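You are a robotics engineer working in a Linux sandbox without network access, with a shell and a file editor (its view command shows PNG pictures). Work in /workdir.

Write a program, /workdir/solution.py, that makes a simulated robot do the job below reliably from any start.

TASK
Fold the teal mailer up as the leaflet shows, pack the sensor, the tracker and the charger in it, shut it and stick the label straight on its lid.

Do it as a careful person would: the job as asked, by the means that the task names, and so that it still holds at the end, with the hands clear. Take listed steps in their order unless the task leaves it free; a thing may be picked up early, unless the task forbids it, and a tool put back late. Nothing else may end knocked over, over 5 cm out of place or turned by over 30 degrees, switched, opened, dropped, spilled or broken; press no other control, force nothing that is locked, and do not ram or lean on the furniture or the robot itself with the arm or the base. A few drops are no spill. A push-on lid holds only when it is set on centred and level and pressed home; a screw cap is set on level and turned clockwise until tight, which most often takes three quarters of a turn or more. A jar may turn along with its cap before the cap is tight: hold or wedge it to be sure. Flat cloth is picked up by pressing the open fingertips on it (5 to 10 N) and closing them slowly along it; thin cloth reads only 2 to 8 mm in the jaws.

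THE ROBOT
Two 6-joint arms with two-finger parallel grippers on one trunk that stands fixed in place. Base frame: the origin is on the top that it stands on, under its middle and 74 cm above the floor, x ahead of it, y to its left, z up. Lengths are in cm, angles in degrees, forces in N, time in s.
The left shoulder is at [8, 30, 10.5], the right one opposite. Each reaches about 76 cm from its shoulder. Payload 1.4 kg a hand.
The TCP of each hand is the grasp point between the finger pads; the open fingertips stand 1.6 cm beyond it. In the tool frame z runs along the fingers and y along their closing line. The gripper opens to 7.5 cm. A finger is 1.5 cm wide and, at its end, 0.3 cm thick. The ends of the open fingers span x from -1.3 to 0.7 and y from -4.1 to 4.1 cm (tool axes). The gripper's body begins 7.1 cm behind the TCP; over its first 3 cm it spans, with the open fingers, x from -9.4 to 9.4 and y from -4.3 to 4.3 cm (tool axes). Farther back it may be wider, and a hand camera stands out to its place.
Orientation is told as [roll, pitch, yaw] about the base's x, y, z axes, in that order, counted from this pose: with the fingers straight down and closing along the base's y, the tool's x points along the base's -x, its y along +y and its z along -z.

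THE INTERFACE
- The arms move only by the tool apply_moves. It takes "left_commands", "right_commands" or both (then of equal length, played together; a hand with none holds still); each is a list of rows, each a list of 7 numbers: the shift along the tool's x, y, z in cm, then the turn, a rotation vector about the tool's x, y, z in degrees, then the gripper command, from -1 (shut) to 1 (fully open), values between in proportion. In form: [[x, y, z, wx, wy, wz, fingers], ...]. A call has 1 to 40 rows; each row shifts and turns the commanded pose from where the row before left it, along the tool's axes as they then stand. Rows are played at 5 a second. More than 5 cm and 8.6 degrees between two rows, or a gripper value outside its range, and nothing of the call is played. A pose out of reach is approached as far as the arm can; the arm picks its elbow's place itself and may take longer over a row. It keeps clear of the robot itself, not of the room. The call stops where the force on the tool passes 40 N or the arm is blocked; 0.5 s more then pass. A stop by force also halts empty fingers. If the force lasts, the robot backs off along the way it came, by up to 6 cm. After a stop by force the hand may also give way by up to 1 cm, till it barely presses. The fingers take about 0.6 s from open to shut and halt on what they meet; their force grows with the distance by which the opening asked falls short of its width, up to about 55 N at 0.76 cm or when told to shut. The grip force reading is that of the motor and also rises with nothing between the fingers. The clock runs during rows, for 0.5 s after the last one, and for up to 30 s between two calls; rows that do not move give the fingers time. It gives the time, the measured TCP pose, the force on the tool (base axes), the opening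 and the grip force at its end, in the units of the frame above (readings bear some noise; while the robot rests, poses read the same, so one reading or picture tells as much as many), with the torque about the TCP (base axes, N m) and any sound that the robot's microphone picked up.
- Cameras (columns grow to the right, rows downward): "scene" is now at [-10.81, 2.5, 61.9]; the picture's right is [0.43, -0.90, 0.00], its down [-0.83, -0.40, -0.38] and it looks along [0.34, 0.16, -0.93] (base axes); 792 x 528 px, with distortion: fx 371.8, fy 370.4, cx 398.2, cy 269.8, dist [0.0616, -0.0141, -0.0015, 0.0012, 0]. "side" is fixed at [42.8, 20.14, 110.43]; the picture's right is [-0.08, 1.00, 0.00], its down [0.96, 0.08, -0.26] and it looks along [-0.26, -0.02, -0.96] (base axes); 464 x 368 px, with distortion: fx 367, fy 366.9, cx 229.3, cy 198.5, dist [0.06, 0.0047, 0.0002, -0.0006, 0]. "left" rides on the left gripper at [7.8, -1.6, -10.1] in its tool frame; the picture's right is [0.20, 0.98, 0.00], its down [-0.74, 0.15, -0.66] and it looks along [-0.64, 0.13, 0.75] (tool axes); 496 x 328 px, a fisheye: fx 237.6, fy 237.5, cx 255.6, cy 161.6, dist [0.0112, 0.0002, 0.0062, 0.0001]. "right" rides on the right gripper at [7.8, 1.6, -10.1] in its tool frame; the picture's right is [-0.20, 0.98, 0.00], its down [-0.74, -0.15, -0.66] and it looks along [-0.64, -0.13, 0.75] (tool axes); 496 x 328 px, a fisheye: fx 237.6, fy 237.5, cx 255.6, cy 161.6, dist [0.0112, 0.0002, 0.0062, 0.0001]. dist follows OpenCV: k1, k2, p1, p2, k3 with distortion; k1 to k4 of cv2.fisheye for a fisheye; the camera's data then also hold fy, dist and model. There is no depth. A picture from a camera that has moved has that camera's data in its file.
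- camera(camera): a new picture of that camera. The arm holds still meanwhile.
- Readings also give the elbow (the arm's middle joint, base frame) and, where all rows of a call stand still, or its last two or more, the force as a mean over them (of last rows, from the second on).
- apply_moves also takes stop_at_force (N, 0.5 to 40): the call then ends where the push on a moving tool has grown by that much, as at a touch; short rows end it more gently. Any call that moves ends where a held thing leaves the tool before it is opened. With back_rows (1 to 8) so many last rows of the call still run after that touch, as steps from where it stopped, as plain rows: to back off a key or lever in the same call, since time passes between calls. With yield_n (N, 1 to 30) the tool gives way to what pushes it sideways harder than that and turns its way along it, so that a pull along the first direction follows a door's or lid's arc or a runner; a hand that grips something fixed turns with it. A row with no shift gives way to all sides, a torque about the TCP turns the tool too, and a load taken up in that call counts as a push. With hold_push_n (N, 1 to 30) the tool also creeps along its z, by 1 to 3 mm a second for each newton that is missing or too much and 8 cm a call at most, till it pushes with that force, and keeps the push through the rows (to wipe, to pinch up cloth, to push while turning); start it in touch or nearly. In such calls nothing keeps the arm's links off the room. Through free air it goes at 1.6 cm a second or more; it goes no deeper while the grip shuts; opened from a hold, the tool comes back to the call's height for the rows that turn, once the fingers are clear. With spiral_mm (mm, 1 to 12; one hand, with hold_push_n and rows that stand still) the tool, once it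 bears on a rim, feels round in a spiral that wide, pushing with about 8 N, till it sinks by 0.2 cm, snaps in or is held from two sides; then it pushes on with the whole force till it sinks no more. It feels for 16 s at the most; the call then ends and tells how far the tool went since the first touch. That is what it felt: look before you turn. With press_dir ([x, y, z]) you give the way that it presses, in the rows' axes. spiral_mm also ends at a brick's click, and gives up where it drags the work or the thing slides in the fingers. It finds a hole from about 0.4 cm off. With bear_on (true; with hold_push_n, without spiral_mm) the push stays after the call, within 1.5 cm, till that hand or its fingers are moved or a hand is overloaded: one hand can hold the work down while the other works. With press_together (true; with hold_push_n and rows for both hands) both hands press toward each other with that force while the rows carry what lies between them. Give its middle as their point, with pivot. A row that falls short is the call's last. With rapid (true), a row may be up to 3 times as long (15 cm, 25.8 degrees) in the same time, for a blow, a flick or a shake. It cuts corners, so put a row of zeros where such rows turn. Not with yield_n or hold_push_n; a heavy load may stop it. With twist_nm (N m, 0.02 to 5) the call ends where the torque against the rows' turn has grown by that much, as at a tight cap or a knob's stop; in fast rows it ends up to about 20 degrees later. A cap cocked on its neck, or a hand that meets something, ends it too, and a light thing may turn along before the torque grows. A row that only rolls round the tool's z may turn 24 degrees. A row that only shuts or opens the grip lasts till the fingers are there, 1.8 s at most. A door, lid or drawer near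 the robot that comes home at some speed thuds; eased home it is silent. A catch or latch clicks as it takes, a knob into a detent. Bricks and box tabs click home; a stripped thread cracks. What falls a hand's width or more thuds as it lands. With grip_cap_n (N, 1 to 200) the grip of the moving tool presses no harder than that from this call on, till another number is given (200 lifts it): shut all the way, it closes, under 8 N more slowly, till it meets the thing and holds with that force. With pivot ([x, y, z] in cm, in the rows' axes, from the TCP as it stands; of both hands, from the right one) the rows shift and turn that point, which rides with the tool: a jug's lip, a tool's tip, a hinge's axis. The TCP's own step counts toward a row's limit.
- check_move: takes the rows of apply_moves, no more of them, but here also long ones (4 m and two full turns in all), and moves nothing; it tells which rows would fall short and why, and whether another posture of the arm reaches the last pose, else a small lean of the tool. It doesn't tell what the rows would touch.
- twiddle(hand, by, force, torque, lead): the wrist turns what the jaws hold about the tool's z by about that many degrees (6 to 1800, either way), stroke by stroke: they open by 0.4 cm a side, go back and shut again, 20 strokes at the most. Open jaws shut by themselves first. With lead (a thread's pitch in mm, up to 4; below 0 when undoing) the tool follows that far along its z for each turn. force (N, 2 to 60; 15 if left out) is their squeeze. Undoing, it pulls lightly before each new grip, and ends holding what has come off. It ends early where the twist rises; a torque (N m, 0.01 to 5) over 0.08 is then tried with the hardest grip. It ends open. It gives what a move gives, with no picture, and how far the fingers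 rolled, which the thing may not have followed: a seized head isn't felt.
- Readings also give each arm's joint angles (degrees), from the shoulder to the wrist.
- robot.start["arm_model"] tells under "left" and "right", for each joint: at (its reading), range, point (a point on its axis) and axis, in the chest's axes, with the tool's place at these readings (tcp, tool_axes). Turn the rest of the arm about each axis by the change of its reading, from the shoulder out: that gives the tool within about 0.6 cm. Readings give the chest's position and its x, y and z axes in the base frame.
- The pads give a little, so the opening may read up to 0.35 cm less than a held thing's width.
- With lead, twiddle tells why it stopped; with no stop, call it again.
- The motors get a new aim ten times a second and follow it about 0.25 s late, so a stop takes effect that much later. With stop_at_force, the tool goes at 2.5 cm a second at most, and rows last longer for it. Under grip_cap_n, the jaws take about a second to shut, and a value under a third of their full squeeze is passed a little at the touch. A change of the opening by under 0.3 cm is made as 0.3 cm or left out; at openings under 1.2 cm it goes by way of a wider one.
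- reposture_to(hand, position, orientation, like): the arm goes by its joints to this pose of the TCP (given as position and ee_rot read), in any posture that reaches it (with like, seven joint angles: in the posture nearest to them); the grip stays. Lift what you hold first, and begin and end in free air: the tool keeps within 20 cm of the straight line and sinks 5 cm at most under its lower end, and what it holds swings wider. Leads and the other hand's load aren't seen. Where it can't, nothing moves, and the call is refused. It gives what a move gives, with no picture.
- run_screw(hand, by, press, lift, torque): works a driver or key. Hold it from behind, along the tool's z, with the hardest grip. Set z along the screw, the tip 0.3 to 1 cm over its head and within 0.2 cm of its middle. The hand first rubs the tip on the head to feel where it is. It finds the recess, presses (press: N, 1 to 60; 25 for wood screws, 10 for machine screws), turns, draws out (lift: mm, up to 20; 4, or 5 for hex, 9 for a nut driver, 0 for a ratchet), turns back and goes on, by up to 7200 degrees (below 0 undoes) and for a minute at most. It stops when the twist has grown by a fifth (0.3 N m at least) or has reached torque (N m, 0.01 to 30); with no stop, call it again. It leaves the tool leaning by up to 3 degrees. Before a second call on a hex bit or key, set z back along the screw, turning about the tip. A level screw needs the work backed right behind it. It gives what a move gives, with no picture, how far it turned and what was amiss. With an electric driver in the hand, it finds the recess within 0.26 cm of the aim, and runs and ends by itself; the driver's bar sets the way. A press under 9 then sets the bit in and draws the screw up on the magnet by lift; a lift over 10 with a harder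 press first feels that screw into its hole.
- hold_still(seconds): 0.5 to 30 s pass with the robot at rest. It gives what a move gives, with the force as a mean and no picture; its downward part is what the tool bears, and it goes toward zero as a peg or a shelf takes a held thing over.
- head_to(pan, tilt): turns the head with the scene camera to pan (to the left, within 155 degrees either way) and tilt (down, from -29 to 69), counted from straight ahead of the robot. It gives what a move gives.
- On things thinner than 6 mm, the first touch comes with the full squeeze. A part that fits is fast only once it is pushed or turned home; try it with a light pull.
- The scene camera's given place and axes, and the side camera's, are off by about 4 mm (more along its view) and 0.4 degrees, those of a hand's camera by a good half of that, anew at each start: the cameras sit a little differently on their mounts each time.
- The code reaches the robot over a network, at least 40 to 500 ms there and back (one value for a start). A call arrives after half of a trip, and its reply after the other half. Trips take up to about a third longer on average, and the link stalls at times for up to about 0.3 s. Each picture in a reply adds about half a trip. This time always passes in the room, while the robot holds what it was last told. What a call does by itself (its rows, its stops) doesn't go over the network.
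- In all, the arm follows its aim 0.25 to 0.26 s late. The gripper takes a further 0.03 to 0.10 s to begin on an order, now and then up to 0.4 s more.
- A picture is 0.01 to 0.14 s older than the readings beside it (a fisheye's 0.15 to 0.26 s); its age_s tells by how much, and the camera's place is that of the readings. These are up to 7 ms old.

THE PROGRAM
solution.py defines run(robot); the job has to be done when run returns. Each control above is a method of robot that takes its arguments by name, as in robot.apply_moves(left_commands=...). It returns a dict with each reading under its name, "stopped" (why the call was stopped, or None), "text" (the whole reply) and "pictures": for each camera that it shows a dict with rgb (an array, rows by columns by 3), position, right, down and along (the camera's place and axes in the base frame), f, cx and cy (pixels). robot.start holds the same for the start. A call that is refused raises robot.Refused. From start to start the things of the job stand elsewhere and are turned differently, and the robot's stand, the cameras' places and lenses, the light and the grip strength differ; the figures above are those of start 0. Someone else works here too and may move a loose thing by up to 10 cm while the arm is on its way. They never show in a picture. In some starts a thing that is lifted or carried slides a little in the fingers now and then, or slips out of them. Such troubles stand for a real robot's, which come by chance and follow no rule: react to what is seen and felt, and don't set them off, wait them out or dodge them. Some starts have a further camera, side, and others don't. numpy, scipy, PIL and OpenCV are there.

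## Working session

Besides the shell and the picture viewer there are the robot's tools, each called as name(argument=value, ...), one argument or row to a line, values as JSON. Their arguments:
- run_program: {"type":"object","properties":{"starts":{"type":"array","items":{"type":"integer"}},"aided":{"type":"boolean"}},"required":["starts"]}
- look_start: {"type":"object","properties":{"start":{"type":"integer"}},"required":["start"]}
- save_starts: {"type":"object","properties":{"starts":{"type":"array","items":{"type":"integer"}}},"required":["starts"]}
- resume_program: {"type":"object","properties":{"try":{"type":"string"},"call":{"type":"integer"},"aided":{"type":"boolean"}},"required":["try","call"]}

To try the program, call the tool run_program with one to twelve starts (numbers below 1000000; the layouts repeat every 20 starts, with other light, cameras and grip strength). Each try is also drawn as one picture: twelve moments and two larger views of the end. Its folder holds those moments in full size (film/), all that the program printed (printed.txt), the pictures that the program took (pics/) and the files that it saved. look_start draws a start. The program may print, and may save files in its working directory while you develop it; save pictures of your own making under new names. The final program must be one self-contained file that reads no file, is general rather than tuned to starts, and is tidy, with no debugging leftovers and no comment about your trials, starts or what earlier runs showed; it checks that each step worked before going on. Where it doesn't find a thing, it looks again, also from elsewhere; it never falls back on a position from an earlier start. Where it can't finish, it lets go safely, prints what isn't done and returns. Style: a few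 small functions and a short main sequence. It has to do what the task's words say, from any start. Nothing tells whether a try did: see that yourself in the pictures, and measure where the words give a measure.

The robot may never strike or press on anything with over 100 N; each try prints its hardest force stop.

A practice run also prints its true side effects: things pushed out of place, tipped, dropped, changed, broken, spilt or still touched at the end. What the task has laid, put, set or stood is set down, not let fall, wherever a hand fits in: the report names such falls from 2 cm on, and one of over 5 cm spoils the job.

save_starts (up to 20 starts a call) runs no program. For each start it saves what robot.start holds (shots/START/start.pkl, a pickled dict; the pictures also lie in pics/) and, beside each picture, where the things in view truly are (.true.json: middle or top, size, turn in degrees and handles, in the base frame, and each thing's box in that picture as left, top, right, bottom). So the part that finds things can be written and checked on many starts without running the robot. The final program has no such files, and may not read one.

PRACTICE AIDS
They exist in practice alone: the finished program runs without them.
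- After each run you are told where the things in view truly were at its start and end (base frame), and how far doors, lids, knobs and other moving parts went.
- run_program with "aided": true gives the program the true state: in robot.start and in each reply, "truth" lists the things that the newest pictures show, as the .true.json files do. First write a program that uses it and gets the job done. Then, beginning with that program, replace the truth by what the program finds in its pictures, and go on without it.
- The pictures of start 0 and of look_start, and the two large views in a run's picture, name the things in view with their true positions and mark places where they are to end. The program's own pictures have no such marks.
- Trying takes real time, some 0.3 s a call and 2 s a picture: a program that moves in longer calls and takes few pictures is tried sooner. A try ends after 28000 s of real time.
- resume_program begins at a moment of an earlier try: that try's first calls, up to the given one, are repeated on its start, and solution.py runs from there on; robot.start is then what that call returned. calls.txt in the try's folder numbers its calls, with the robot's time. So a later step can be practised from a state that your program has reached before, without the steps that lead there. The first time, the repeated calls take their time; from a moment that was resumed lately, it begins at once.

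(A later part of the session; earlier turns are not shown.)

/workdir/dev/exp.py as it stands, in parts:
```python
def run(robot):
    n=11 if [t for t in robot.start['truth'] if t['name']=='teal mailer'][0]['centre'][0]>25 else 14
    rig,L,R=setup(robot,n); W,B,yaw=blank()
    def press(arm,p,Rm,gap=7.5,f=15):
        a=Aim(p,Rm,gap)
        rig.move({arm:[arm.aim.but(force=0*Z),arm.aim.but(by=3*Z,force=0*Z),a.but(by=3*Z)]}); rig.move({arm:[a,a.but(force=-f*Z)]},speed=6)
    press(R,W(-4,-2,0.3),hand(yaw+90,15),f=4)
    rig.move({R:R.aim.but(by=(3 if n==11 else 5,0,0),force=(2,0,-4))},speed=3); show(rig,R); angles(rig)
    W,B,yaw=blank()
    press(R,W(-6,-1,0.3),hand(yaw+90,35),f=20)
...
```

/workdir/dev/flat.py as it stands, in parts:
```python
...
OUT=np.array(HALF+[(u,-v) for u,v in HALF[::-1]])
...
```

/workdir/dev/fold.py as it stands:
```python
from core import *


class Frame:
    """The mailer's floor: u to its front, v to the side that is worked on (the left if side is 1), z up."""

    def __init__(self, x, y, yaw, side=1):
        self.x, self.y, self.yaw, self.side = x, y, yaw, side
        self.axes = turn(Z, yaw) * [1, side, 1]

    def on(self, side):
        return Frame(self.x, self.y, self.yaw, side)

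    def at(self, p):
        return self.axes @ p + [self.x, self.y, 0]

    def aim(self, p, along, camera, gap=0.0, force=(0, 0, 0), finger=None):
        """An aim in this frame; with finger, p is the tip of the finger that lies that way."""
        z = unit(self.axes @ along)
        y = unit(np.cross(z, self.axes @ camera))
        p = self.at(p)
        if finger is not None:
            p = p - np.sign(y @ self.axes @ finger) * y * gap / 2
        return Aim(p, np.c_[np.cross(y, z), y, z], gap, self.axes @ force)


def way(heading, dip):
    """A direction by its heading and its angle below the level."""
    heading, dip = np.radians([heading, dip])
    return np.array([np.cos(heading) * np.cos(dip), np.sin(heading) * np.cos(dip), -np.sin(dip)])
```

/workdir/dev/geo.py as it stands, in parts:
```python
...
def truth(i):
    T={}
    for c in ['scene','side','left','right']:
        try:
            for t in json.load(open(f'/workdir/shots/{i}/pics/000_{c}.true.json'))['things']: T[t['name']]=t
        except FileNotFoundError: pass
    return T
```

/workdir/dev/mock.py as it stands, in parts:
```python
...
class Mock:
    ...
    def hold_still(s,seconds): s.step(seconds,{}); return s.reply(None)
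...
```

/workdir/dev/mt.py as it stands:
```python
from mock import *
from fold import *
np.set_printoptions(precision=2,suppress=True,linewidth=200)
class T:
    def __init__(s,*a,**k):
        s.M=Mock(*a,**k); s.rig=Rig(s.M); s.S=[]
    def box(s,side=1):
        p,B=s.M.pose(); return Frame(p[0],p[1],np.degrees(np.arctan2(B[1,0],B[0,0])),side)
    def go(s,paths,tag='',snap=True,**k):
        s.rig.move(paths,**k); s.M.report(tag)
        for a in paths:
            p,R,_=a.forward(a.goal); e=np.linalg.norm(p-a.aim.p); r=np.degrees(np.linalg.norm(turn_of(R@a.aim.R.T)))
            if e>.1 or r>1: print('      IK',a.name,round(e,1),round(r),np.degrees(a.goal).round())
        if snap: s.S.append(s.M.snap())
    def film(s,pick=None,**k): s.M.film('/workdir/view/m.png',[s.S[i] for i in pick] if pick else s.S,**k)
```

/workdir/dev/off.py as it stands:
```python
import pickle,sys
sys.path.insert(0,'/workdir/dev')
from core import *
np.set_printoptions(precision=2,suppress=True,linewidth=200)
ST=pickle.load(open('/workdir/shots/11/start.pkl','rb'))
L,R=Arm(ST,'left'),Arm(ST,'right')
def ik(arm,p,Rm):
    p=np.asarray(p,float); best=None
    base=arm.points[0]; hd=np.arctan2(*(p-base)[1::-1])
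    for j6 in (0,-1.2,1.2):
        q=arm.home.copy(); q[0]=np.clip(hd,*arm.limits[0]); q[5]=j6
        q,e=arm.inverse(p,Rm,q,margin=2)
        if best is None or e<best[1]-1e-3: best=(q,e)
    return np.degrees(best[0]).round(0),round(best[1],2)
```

View /workdir/runs/014_start14/film.png

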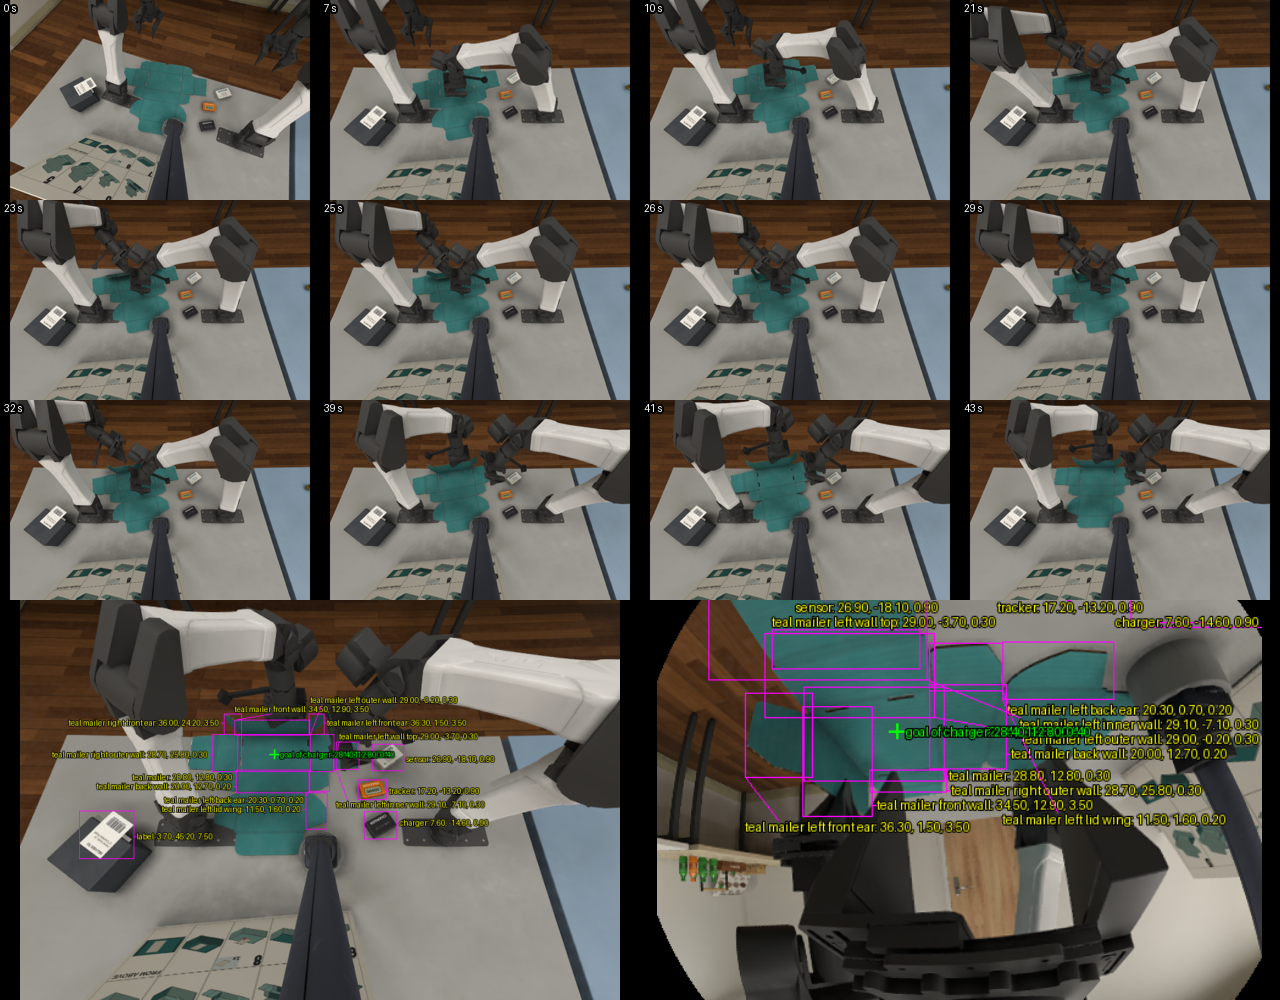

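```bash
cd /workdir; ls view; cat runs/014_start14/printed.txt | cut -c1-330 | tail -40
```

```text
b1.png
leaf.png
m.png
m1.png
m2.png
   T {'box': ([23.5, 13.0, 0.2], 101.0, 0)}
9.5  r aim [24.96 10.27  0.3 ] err [-0.05  0.27  0.39] [ 0.7 -0.1  0.1] F [-4.9 -6.2  3.6] w 7.49 
   T {'box': ([26.8, 13.5, 0.2], 102.0, 0)}
20.9  l aim [29.5  17.14  5.  ] err [-1.54 -0.02 -0.38] [ 0.1  4.  -0.1] F [6.4 2.9 2.6] w 0.0 
   T {'box': ([26.9, 13.6, 0.2], 102.0, 0), 'front wall': 134.2}
22.4  l aim [28.6  16.95  4.55] err [-1.18 -0.08  0.05] [ 0.6  3.3 -0. ] F [-1.1  1.1  1.7] w 0.0 
   T {'box': ([26.9, 13.6, 0.2], 102.0, 0), 'front wall': 136.1, 'right front ear': -2.8, 'left front ear': -2.8}
23.7  l aim [28.05 16.83  4.07] err [-1.29 -0.05 -0.01] [ 0.5  2.6 -0. ] F [10.7  2.7  5. ] w 0.0 
   T {'box': ([26.9, 13.6, 0.2], 102.0, 0), 'front wall': 143.2, 'right front ear': -17.1, 'left front ear': -17.1}
24.8  l aim [27.57 16.73  3.51] err [-1.39  0.04 -0.05] [ 0.6  3.  -0.2] F [13.   2.5 10.6] w 0.0 
   T {'box': ([26.9, 13.6, 0.2], 102.0, 0), 'front wall': 148.8, 'right front ear': -32.2, 'left front ear': -32.2}
26.2  l aim [27.13 16.64  2.81] err [-1.43  0.04 -0.47] [ 0.8  2.7 -0.6] F [11.   1.9 10.1] w 0.0 
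   T {'box': ([26.9, 13.6, 0.2], 102.0, 0), 'front wall': 160.3, 'right front ear': -74.5, 'left front ear': -74.5}
27.5  l aim [26.77 16.56  1.96] err [-1.18  0.13  0.05] [ 1.1  2.6 -0.3] F [11.4  4.4 21.3] w 0.0 
   T {'box': ([26.9, 13.6, 0.2], 102.0, 0), 'front wall': 161.8, 'right front ear': -78.8, 'left front ear': -78.8}
28.7  l aim [26.61 16.53  1.33] err [-0.86  0.14  0.47] [1.4 2.5 0.3] F [11.   6.1 31.6] w 0.0 
   T {'box': ([26.9, 13.6, 0.2], 102.0, 0), 'front wall': 162.2, 'right front ear': -78.8, 'left front ear': -78.8}
   T {'box': ([26.9, 13.6, 0.2], 102.0, 0), 'front wall': 93.6, 'right front ear': -41.9}
   T {'box': ([26.9, 13.5, 0.2], 102.0, 0), 'front wall': 93.5, 'right front ear': -41.9, 'left front ear': -41.9}
39.2  l aim [32.67 14.73  3.2 ] err [-0.24  0.07 -0.09] [0.7 0.2 0.1] F [0.3 0.1 4.5] w 0.23 
   T {'box': ([27.0, 13.5, 0.2], 102.0, 0), 'front wall': 90.6, 'right front ear': -41.9, 'left front ear': -41.9}
40.8  l aim [32.67 14.73  6.2 ] err [ 0.02 -0.04 -0.28] [ 0.5 -0.   0.1] F [ 0.5  0.3 -3.9] w 0.23 
   T {'box': ([27.3, 13.3, 2.4], 102.0, 5), 'front wall': 86.1, 'right front ear': -41.9, 'left front ear': -41.9}
42.7  l aim [34.67 12.73  3.4 ] err [-0.23  0.2   0.  ] [ 0.5 -0.   0.3] F [-5.2  3.3 -1.3] w 0.23 
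   T {'box': ([28.8, 12.8, 0.3], 91.0, 1), 'front wall': 89.1, 'right front ear': -41.9, 'left front ear': -41.9, 'back wall': 1.3}
```

View /workdir/view/leaf.png

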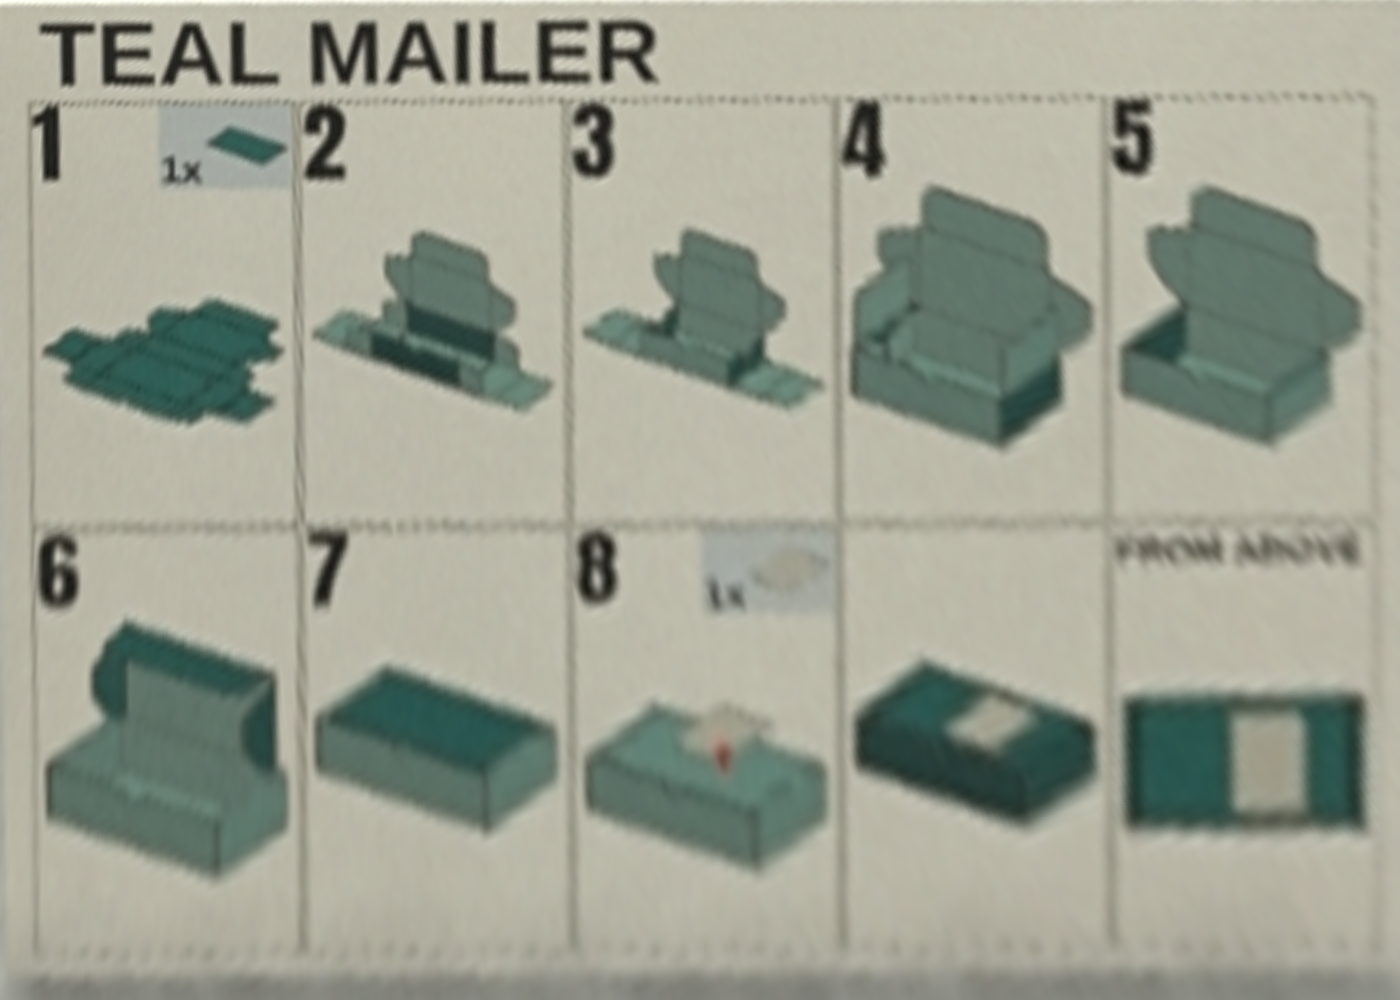

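```bash
cd /workdir; cat runs/014_start11/printed.txt | cut -c1-260 | head -24; sed -n 1,30p runs/014_start11/calls.txt | cut -c1-150
```

```text
   T {'box': ([25.8, 9.1, 0.2], 92.0, 0)}
8.4  r aim [24.87  6.96  0.3 ] err [-0.05 -0.06  0.28] [-0.3  0.1 -0.2] F [-5.8 -4.8  3. ] w 7.49 
   T {'box': ([27.5, 9.3, 0.2], 92.0, 0)}
20.0  l aim [30.79 12.42  5.  ] err [-1.05  0.11  0.03] [0.4 2.8 0.2] F [9.3 1.5 3.2] w 0.0 
   T {'box': ([27.5, 9.4, 0.2], 92.0, 0), 'front wall': 135.9, 'right front ear': -2.3, 'left front ear': -2.3}
   T {'box': ([27.5, 9.4, 0.2], 92.0, 0), 'front wall': 70.0, 'right front ear': -1.2}
   T {'box': ([27.5, 9.4, 0.2], 92.0, 0), 'front wall': 136.6, 'right front ear': -3.5, 'left front ear': -3.5}
   T {'box': ([27.5, 9.4, 0.2], 92.0, 0), 'front wall': 137.2, 'right front ear': -4.8, 'left front ear': -4.8}
   T {'box': ([27.5, 9.4, 0.2], 92.0, 0), 'front wall': 81.5}
   T {'box': ([27.5, 9.4, 0.2], 92.0, 0), 'front wall': 81.5, 'right front ear': -1.0}
   T {'box': ([27.5, 9.4, 0.2], 92.0, 0), 'front wall': 81.5, 'right front ear': -1.0, 'left front ear': -1.0}
60.4  r aim [ 28.23 -11.43   1.52] err [-0.43 -0.49 -0.16] [-1.2  1.3 -0.5] F [ 0.8 -0.5 10.1] w 7.49 
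62.2  r aim [ 28.18 -10.13   1.52] err [-0.42 -0.92 -0.15] [-2.5  1.  -0.4] F [-4.2 -6.1  1.4] w 7.51 
   T {'box': ([27.5, 9.4, 0.2], 92.0, 0), 'front wall': 81.5, 'left front ear': -1.0, 'right front ear': -1.0}
63.7  r aim [ 28.18 -10.1    2.45] err [0.17 0.91 0.42] [ 1.9 -0.5  0.2] F [-0.5 -1.7 -2.6] w 7.51 
   T {'box': ([27.5, 9.4, 0.2], 92.0, 0), 'front wall': 81.5, 'left front ear': -1.0, 'right front ear': -1.0}
65.3  r aim [28.17 -9.84  4.27] err [0.43 1.22 0.49] [ 2.7 -1.1  0.2] F [-0.1 -2.  -4. ] w 7.51 
   T {'box': ([27.5, 9.4, 0.2], 92.0, 0), 'front wall': 81.5, 'left front ear': -1.0, 'right front ear': -1.0}
67.3  r aim [28.14 -8.9   7.1 ] err [0.21 1.42 0.62] [ 3.4 -0.8  0.5] F [-0.5 -2.2 -3.8] w 7.51 
   T {'box': ([27.5, 9.4, 0.2], 92.0, 0), 'front wall': 81.5, 'left front ear': -1.0, 'right front ear': -1.0}
69.3  r aim [28.07 -7.04 10.01] err [0.09 1.62 0.5 ] [ 3.8 -0.4  1.1] F [-4.3 -4.1 -3.2] w 7.51 
   T {'box': ([27.5, 9.4, 0.2], 92.0, 0), 'front wall': 81.5, 'left front ear': -1.0, 'right front ear': -1.0}
   T {'box': ([27.5, 9.4, 0.2], 92.0, 0), 'front wall': 81.5, 'right front ear': -1.0, 'left front ear': -1.0}
1 1.3 s head_to
2 1.4 s camera
3 5.3 s apply_moves
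4 6.7 s apply_moves
5 8.4 s apply_moves
6 8.5 s camera
7 10.2 s apply_moves
8 12.0 s apply_moves
9 15.6 s apply_moves
10 20.0 s apply_moves
11 20.1 s camera
12 21.6 s apply_moves
13 21.7 s camera
14 23.8 s apply_moves
15 23.9 s camera
16 36.5 s hold_still
17 36.6 s camera
18 38.1 s apply_moves
19 38.2 s camera
20 40.3 s apply_moves
21 41.7 s apply_moves
22 43.7 s apply_moves
23 45.1 s apply_moves
24 47.1 s apply_moves
25 48.5 s apply_moves
26 48.6 s camera
27 51.0 s apply_moves
28 51.1 s camera
29 53.6 s apply_moves
30 55.2 s apply_moves
```

```bash
cd /workdir/dev; cat > t5.py <<'E'
from off import *
from fold import *
def wing(b,th,ph,gap=0,f=0,v=9.4,bend=30,rho=6.3,skew=0):
    a,p,bd,sk=np.radians([th,th+ph,bend,skew]); r1=np.array([-np.cos(a),0,np.sin(a)]); r2=np.array([-np.cos(p),0,np.sin(p)]); n=np.array([np.sin(p),0,np.cos(p)])
    out=np.cos(bd)*Y+np.sin(bd)*n; tan=np.array([np.sin(a),0,np.cos(a)])
    return b.aim(np.array([-5.65,8.65,.15])+6.3*r1+rho*r2+(v-8.65)*out,-out*np.cos(sk)-r2*np.sin(sk),-r2,gap,f*tan)
print(np.degrees(L.limits).round().tolist())
for yaw in (180,200,210,220):
  for skew in (0,20,35):
    b=Frame(27,0,yaw,-1); out=[]
    for th,ph in ((0,0),(45,-10),(90,-35),(150,-60)):
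        a=wing(b,th,ph,skew=skew,bend=25); q,e=ik(L,a.p,a.R); cam=a.p+a.R@[8,-1.6,-12.7]
        out.append(f'{q[3:].astype(int)} e{e} cam {cam[0]:.0f},{cam[2]:.0f}')
    print(yaw,skew,*out,sep=' | ')
E
python3 t5.py
```

```text
[[-148.0, 173.0], [-88.0, 118.0], [2.0, 175.0], [-88.0, 88.0], [2.0, 178.0], [-118.0, 118.0]]
180 | 0 | [32 26 13] e0.0 cam 37,7 | [-1 29 11] e0.0 cam 32,9 | [-20  33  10] e0.0 cam 26,9 | [-38  39  -8] e2.13 cam 20,2
180 | 20 | [ 86  27 -17] e1.08 cam 42,8 | [ 53  32 -19] e0.0 cam 35,13 | [ 30  36 -16] e0.0 cam 28,14 | [ -6  52 -16] e0.0 cam 19,6
180 | 35 | [ 86  29 -16] e4.88 cam 46,8 | [ 86  39 -33] e0.03 cam 38,15 | [ 57  43 -28] e0.0 cam 30,17 | [ 16  63 -21] e0.0 cam 19,10
200 | 0 | [-7 30 35] e0.0 cam 30,7 | [-21  41  28] e0.0 cam 24,9 | [-22  55  22] e0.0 cam 19,9 | [ -9 106   3] e3.38 cam 14,2
200 | 20 | [51 24 -2] e0.0 cam 34,8 | [24 36  3] e0.0 cam 27,13 | [14 49  7] e0.0 cam 20,14 | [  0 101   4] e0.0 cam 12,6
200 | 35 | [ 86  27 -24] e0.61 cam 37,8 | [ 55  38 -14] e0.0 cam 30,15 | [38 50 -5] e0.0 cam 22,17 | [17 98  6] e0.0 cam 12,10
210 | 0 | [-22  33  44] e0.0 cam 26,7 | [-23  50  34] e0.0 cam 21,9 | [-13  73  28] e0.0 cam 16,9 | [-21 141  11] e2.71 cam 11,2
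210 | 20 | [30 23 10] e0.0 cam 29,8 | [15 40 14] e0.0 cam 23,13 | [13 60 17] e0.0 cam 17,14 | [  1 127  16] e0.0 cam 9,6
210 | 35 | [ 72  24 -20] e0.0 cam 32,8 | [43 39 -3] e0.0 cam 26,15 | [33 56  7] e0.0 cam 19,17 | [ 20 116  20] e0.0 cam 9,10
220 | 0 | [-36  37  52] e0.0 cam 22,7 | [-17  61  41] e0.0 cam 18,9 | [ -1 100  35] e0.0 cam 13,9 | [-45 163  12] e1.18 cam 9,2
220 | 20 | [10 24 22] e0.0 cam 24,8 | [10 45 23] e0.0 cam 19,13 | [16 75 28] e0.0 cam 14,14 | [  7 146  33] e0.0 cam 7,6
220 | 35 | [ 52  22 -10] e0.0 cam 27,8 | [33 41  8] e0.0 cam 21,15 | [31 65 20] e0.0 cam 15,17 | [ 27 131  38] e0.0 cam 7,10
```

```bash
cd /workdir/dev; cat > t4.py <<'E'
from mt import *
yaw=float(sys.argv[1]); skew=float(sys.argv[2]); v0=float(sys.argv[3]); rho=float(sys.argv[4])
t=T(27,-2,yaw,angles={'front':90,'fear':-20}); rig=t.rig; L,R=rig.left,rig.right
b=t.box(-1)
def wing(th,ph,gap=0,f=0,v=9.2,bend=25):
    a,p,bd,sk=np.radians([th,th+ph,bend,skew]); r1=np.array([-np.cos(a),0,np.sin(a)]); r2=np.array([-np.cos(p),0,np.sin(p)]); n=np.array([np.sin(p),0,np.cos(p)])
    out=np.cos(bd)*Y+np.sin(bd)*n
    return b.aim(np.array([-5.65,8.65,.15])+6.3*r1+rho*r2+(v-8.65)*out,-out*np.cos(sk)-r2*np.sin(sk),-r2,gap,-f*r2)
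def hold(f=0,gap=0): return b.aim((5.65,v0,2),way(90,60),-Y,gap,(-f*.6,0,-8 if f else 0))
h=hold(gap=4)
g=wing(0,-2,gap=7)
t.go({R:[h.but(by=(0,0,10)),h],L:[wing(0,-2,7,v=20).but(by=3*Z),wing(0,-2,7,v=18).but(by=-3*Z)]},'near')
t.go({R:[hold()],L:[g.but(by=-.5*Z)]},'in',speed=8)
t.go({L:[g.but(gap=0)],R:hold(.1)},'pinch',rest=3)
def path(P): return {L:[wing(th,ph,f=f) for th,ph,f in P],R:[hold(f+.1) for _,_,f in P]}
t.go(path(((12,0,0),(25,0,2),(40,-8,3),(55,-18,3))),'55',speed=8)
t.go(path(((75,-30,3.5),(90,-38,4),(105,-46,5),(120,-54,5.5),(133,-60,6))),'133',speed=8)
t.go(path(((142,-64,10),(150,-68,14))),'150',speed=4)
t.M.hold_still(8)
t.go(path(((130,-60,3),(110,-50,1.5),(90,-40,0))),'back',speed=8)
t.go({L:[wing(90,-40,3),wing(90,-40,3,v=17)]},'rel',speed=8)
if len(sys.argv)>5: t.film(views=((60,25),),centre=(30,2,7),scale=7)
E
python3 t4.py 195 20 3 5.5 1
```

```text
  4.8 near box 27.0 -2.0 0.3 rpy -1 -0 -165 | front 90 back -4 lid -4 fear+ -20 fear- -20 |
  6.6 in box 27.1 -1.1 0.2 rpy -0 0 -163 | front 88 lid -2 fear+ -20 fear- -20 | R.finger/front:83
  8.0 pinch box 27.4 -2.6 0.3 rpy 0 1 -167 | front 91 back -3 fear+ -20 fear- -20 wing- 25 | R.finger/front:99 L.finger/wing-:66 L.finger/lid:11
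 10.4 55 box 27.7 -4.7 0.2 rpy 0 -1 -167 | front 90 back 23 lid 15 fear+ -20 fear- -20 wing- 31 | L.finger/wing-:103 R.finger/front:125
 13.0 133 box 28.2 -5.8 0.3 rpy 1 0 -166 | front 89 back 82 fear+ -20 fear- -20 outer- 2 wing- 30 | L.finger/wing-:120 R.finger/front:354 R.finger/floor:299
 14.4 150 box 31.4 -3.7 0.2 rpy 0 1 -166 | front 82 back 34 lid -3 fear+ -20 fear- -20 wing- 20 | L.finger/wing-:67 R.finger/front:99 R.cam/front:14 L.finger/table:11
 24.6 back box 27.9 -3.2 0.2 rpy 0 -0 -164 | front 88 back 34 lid -4 fear+ -20 fear- -20 wing- 20 | L.finger/table:10 R.finger/front:107
 26.4 rel box 27.4 -3.8 0.2 rpy 0 1 -165 | front 90 back 35 lid -4 fear+ -20 fear- -20 wing- 20 | R.finger/front:113
```

View /workdir/view/m.png

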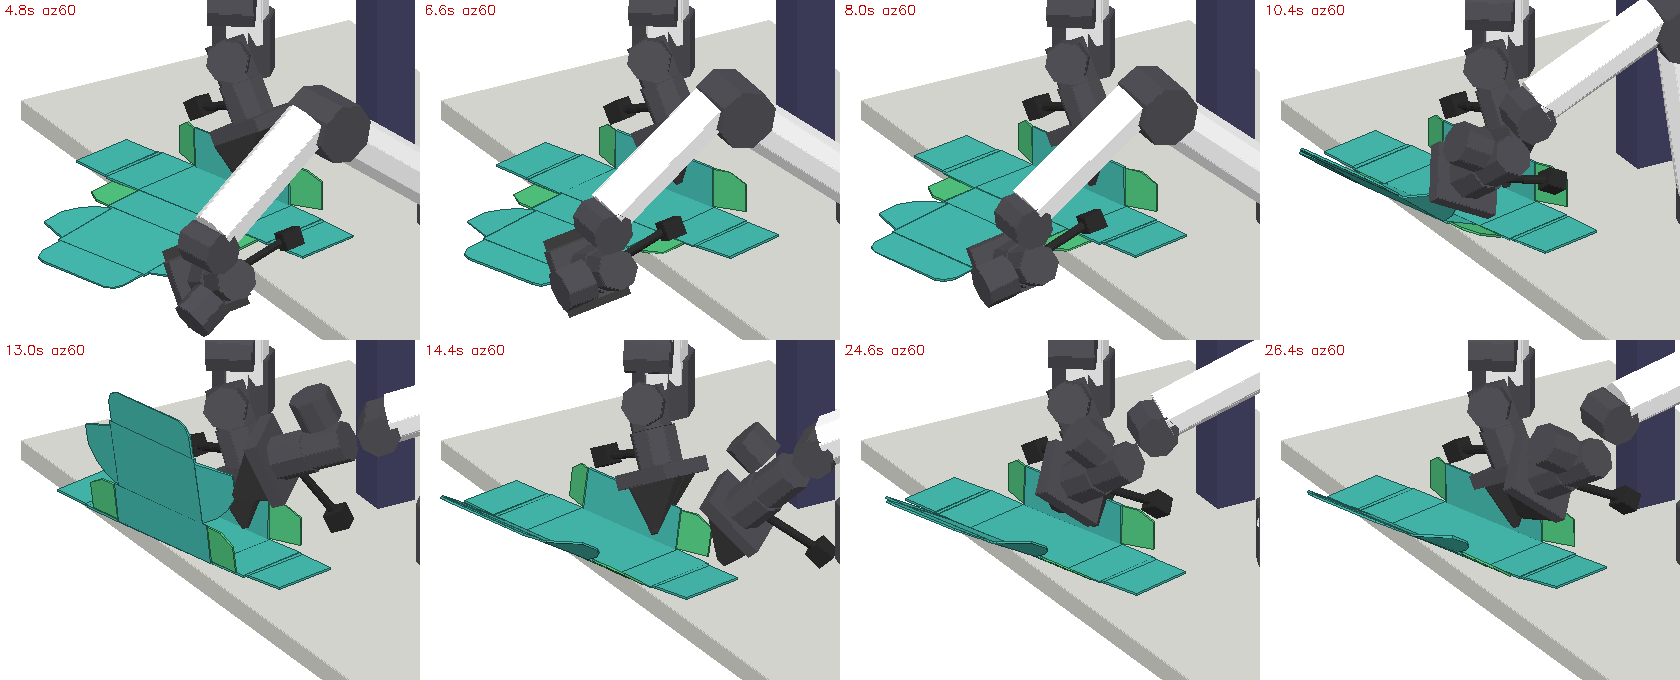

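```bash
cd /workdir/dev; cat > t4.py <<'E'
from mt import *
yaw=float(sys.argv[1]); uh=float(sys.argv[2]); vh=float(sys.argv[3])
t=T(26.5,-1,yaw,angles={'front':90,'fear':-20}); rig=t.rig; L,R=rig.left,rig.right
b=t.box(-1)
def push(th,r,head,dip,f=0,v=5.5,off=.5,roll=None):
    a=np.radians(th); r1=np.array([-np.cos(a),0,np.sin(a)]); n=np.array([np.sin(a),0,np.cos(a)])
    c=np.radians(min(th,90))
    return b.aim(np.array([-5.65,v,.15])+r*r1-off*n,way(-90+head,dip),[np.cos(c),0,-np.sin(c)],0,f*n)
h=b.aim((uh,vh,.3),way(90,62)-.2*X,-Y)
t.go({R:[h.but(by=(0,0,10)),h.but(by=2*Z)],L:[push(0,10,15,20,v=20,off=-5),push(0,10,15,20,v=17,off=4)]},'near')
t.go({R:[h,h.but(force=-22*Z)],L:[push(0,9,15,20,off=4.5)]},'in',speed=8)
t.go({L:[push(0,8.5,15,20,1),push(15,8,15,20,2),push(30,7.7,17,20,2.5)]},'30',speed=8)
t.go({L:[push(45,7.3,20,22,3),push(60,6.8,22,25,3),push(75,6.2,25,30,3.5)]},'75',speed=8)
t.go({L:[push(90,5.6,25,36,4,v=5),push(105,5.2,25,42,5,v=4.5),push(120,5.2,25,46,6,v=4,off=.3)]},'120',speed=8)
t.go({L:[push(135,5.2,25,50,9,v=4,off=.2),push(148,5.2,25,52,17,v=4,off=.2)]},'150',speed=4)
t.M.hold_still(8)
t.go({L:[push(a,5.2,25,d,f,v=4) for a,d,f in((130,50,4),(105,42,2),(90,36,0),(65,36,0))]},'back',speed=8)
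t.go({L:[push(65,5.2,25,36,v=18)]},'rel',speed=8)
if len(sys.argv)>4: t.film(views=((20,20),),centre=(30,2,7),scale=7)
E
python3 t4.py 190 2 3 1
```

```text
  4.8 near box 26.5 -1.0 0.3 rpy -1 0 -170 | front 90 back -4 lid -4 fear+ -20 fear- -20 |
  7.6 in box 26.9 -1.9 0.4 rpy -0 2 -177 | front 77 back -7 fear+ -20 fear- -20 wing- 8 | R.cam/fear+:14 R.finger/front:12 L.finger/wing-:6 L.rail/wing-:8 R.rail/front:34
 10.0 30 box 26.8 -1.9 0.6 rpy -0 5 -177 | front 79 back 22 lid 4 fear+ -19 fear- -19 wing- 35 | L.rail/wing-:15 L.finger/wing-:7 R.rail/front:33 R.finger/front:5 R.finger/floor:14
 12.4 75 box 26.9 -2.1 0.2 rpy -0 0 -178 | front 73 back 84 lid -4 fear+ -17 fear- -19 wing- 34 | L.rail/wing-:24 L.finger/wing-:28 R.rail/front:34 R.finger/floor:14 R.finger/front:9 L.finger/lid:15 L.finger/back:23
 14.2 120 box 26.9 -2.9 0.2 rpy -0 0 -178 | front 73 back 136 lid -28 tuck -34 fear+ -17 bear+ -4 fear- -19 bear- -4 wing- 19 | L.rail/wing-:1 L.finger/back:69 L.finger/lid:22 R.rail/front:29 R.finger/front:12 R.finger/floor:30 L.finger/wing-:11 R.w2/tuck:15 L.rail/tuck:69
      STOP 0 [array([21., 33., 10.])]
 15.0 150 box 26.7 -3.1 0.2 rpy 0 -0 -177 | front 75 back 134 lid -28 tuck -30 fear+ -20 fear- -20 wing- 19 | L.rail/tuck:53 L.finger/back:28 R.w2/tuck:10 R.finger/floor:30 R.finger/front:3
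 25.8 back box 25.3 -5.9 0.2 rpy -0 -0 -173 | front 90 back 76 lid -6 tuck -11 fear+ -20 fear- -20 wing- 19 | L.rail/tuck:22 L.finger/back:8 R.w2/tuck:3 R.finger/front:8 R.rail/front:25 R.cam/front:1 L.rail/lid:26 L.finger/bear-:17 R.rail/wing-:0 L.rail/wing-:2
 28.2 rel box 25.3 -5.9 0.2 rpy -0 -0 -173 | front 90 back 76 lid -6 tuck -11 fear+ -20 fear- -20 wing- 19 |
```

View /workdir/view/m.png

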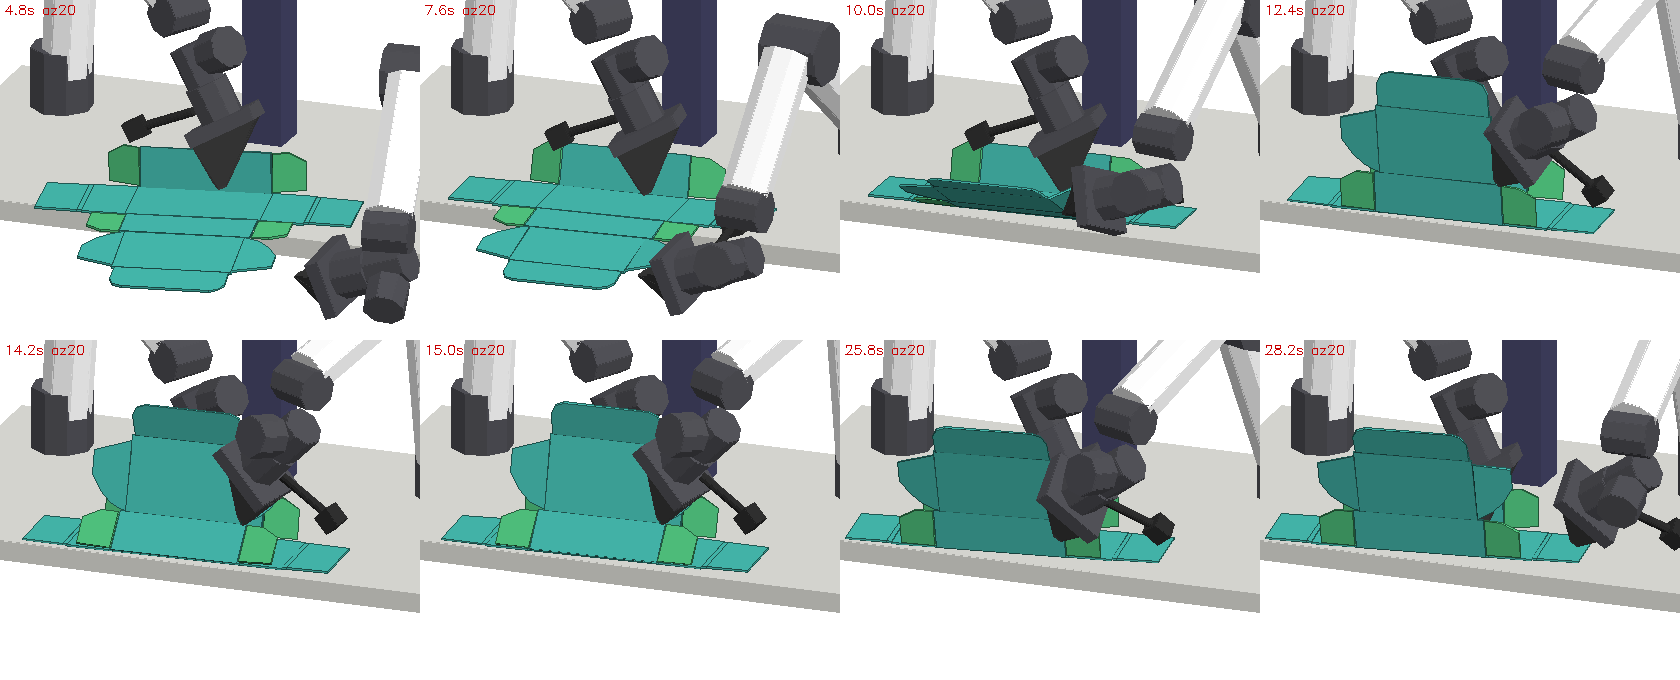

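```bash
cd /workdir/dev
python3 - <<'E'
import sys; sys.path.insert(0,'.')
from flat import *
ims=[]
for i in range(20):
    T=truth(i); S=4; im=np.full((70*S,120*S,3),235,np.uint8)
    px=lambda P:np.c_[(72-np.asarray(P)[:,1])*S,(48-np.asarray(P)[:,0])*S].round().astype(np.int32)
    def rot(a): a=np.radians(a); return np.array([[np.cos(a),-np.sin(a)],[np.sin(a),np.cos(a)]])
    t=T['teal mailer']; cv2.fillPoly(im,[px(OUT@rot(t['yaw']-90).T+t['centre'][:2])],(150,160,60))
    row=[i,np.round(t['centre'][:2]).tolist(),t['yaw']-90]
    for n,c in(('sensor',(150,150,150)),('tracker',(40,130,230)),('charger',(20,20,20)),('label',(255,255,255))):
        if n not in T: row.append(None); continue
        t=T[n]; a,b=np.array(t['size'][:2])/2; cv2.fillPoly(im,[px(np.array([[a,b],[a,-b],[-a,-b],[-a,b]])@rot(t['yaw']).T+t['centre'][:2])],c); row.append((*np.round(t['centre'][:2]).astype(int).tolist(),int(t['yaw'])))
    for p,r in(((0,0),3),((8,30),4.5),((8,-30),4.5)): cv2.circle(im,tuple(map(int,px([p])[0])),int(r*S),(90,60,60),-1)
    cv2.line(im,(0,14*S),(999,14*S),(0,0,200),1); cv2.putText(im,str(i),(4,20),0,.7,(0,0,200),2); cv2.rectangle(im,(0,0),(120*S-1,70*S-1),(0,0,0))
    ims.append(im); print(row)
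cv2.imwrite('../view/m.png',np.vstack([np.hstack(ims[i:i+4]) for i in range(0,20,4)]))
E
```

```text
[0, [23.0, 17.0], 10.0, (25, -17, 68), (16, -15, 64), (8, -13, 76), (14, 58, 71)]
[1, [22.0, 14.0], 24.0, (27, -15, 102), (13, -17, 92), (6, -15, 102), (9, 61, 99)]
[2, [20.0, 13.0], -21.0, (22, -23, 82), (14, -18, 56), (2, -13, 132), (12, 50, 62)]
[3, [23.0, 19.0], -6.0, (24, -13, 67), (12, -13, 77), (2, -14, 102), (4, 49, 64)]
[4, [23.0, 17.0], -7.0, (27, -14, 115), (14, -14, 80), (4, -9, 90), (-1, 57, 100)]
[5, [21.0, 21.0], -1.0, (23, -8, 99), (14, -9, 117), (3, -13, 123), (6, 50, 108)]
[6, [23.0, 20.0], 21.0, (22, -17, 109), (13, -9, 58), (4, -13, 77), (14, 54, 126)]
[7, [17.0, 17.0], -3.0, (26, -8, 92), (15, -15, 79), (1, -12, 131), (10, 60, 126)]
[8, [25.0, 21.0], 5.0, (23, -8, 101), (14, -15, 48), (13, 0, 131), (3, 50, 85)]
[9, [21.0, 16.0], 23.0, (27, -14, 128), (18, -16, 77), (3, -14, 117), (17, 51, 88)]
[10, [24.0, 23.0], 6.0, (23, -18, 116), (14, -10, 104), (4, -11, 114), (2, 48, 85)]
[11, [26.0, 9.0], 2.0, (25, -21, 88), (13, -20, 118), (1, -14, 87), (13, 53, 119)]
[12, [22.0, 18.0], 29.0, (22, -15, 74), (13, -16, 87), (3, -10, 64), (15, 52, 59)]
[13, [23.0, 23.0], 9.0, (14, -3, 76), (20, -14, 101), (5, -14, 108), (9, 58, 89)]
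[14, [24.0, 13.0], 11.0, (27, -18, 127), (17, -13, 103), (8, -15, 119), (4, 45, 58)]
[15, [19.0, 23.0], 12.0, (25, -14, 71), (16, -10, 90), (7, -8, 101), (8, 58, 51)]
[16, [25.0, 17.0], -5.0, (27, -14, 126), (17, -16, 87), (7, -10, 128), (-1, 49, 57)]
[17, [21.0, 16.0], 10.0, (28, -14, 85), (12, -10, 80), (4, -15, 74), (9, 50, 72)]
[18, [22.0, 18.0], 29.0, (28, -11, 96), (20, -14, 99), (3, -14, 69), (20, 56, 70)]
[19, [21.0, 18.0], -27.0, (22, -6, 99), (24, -15, 115), (8, -10, 86), (9, 52, 65)]
```

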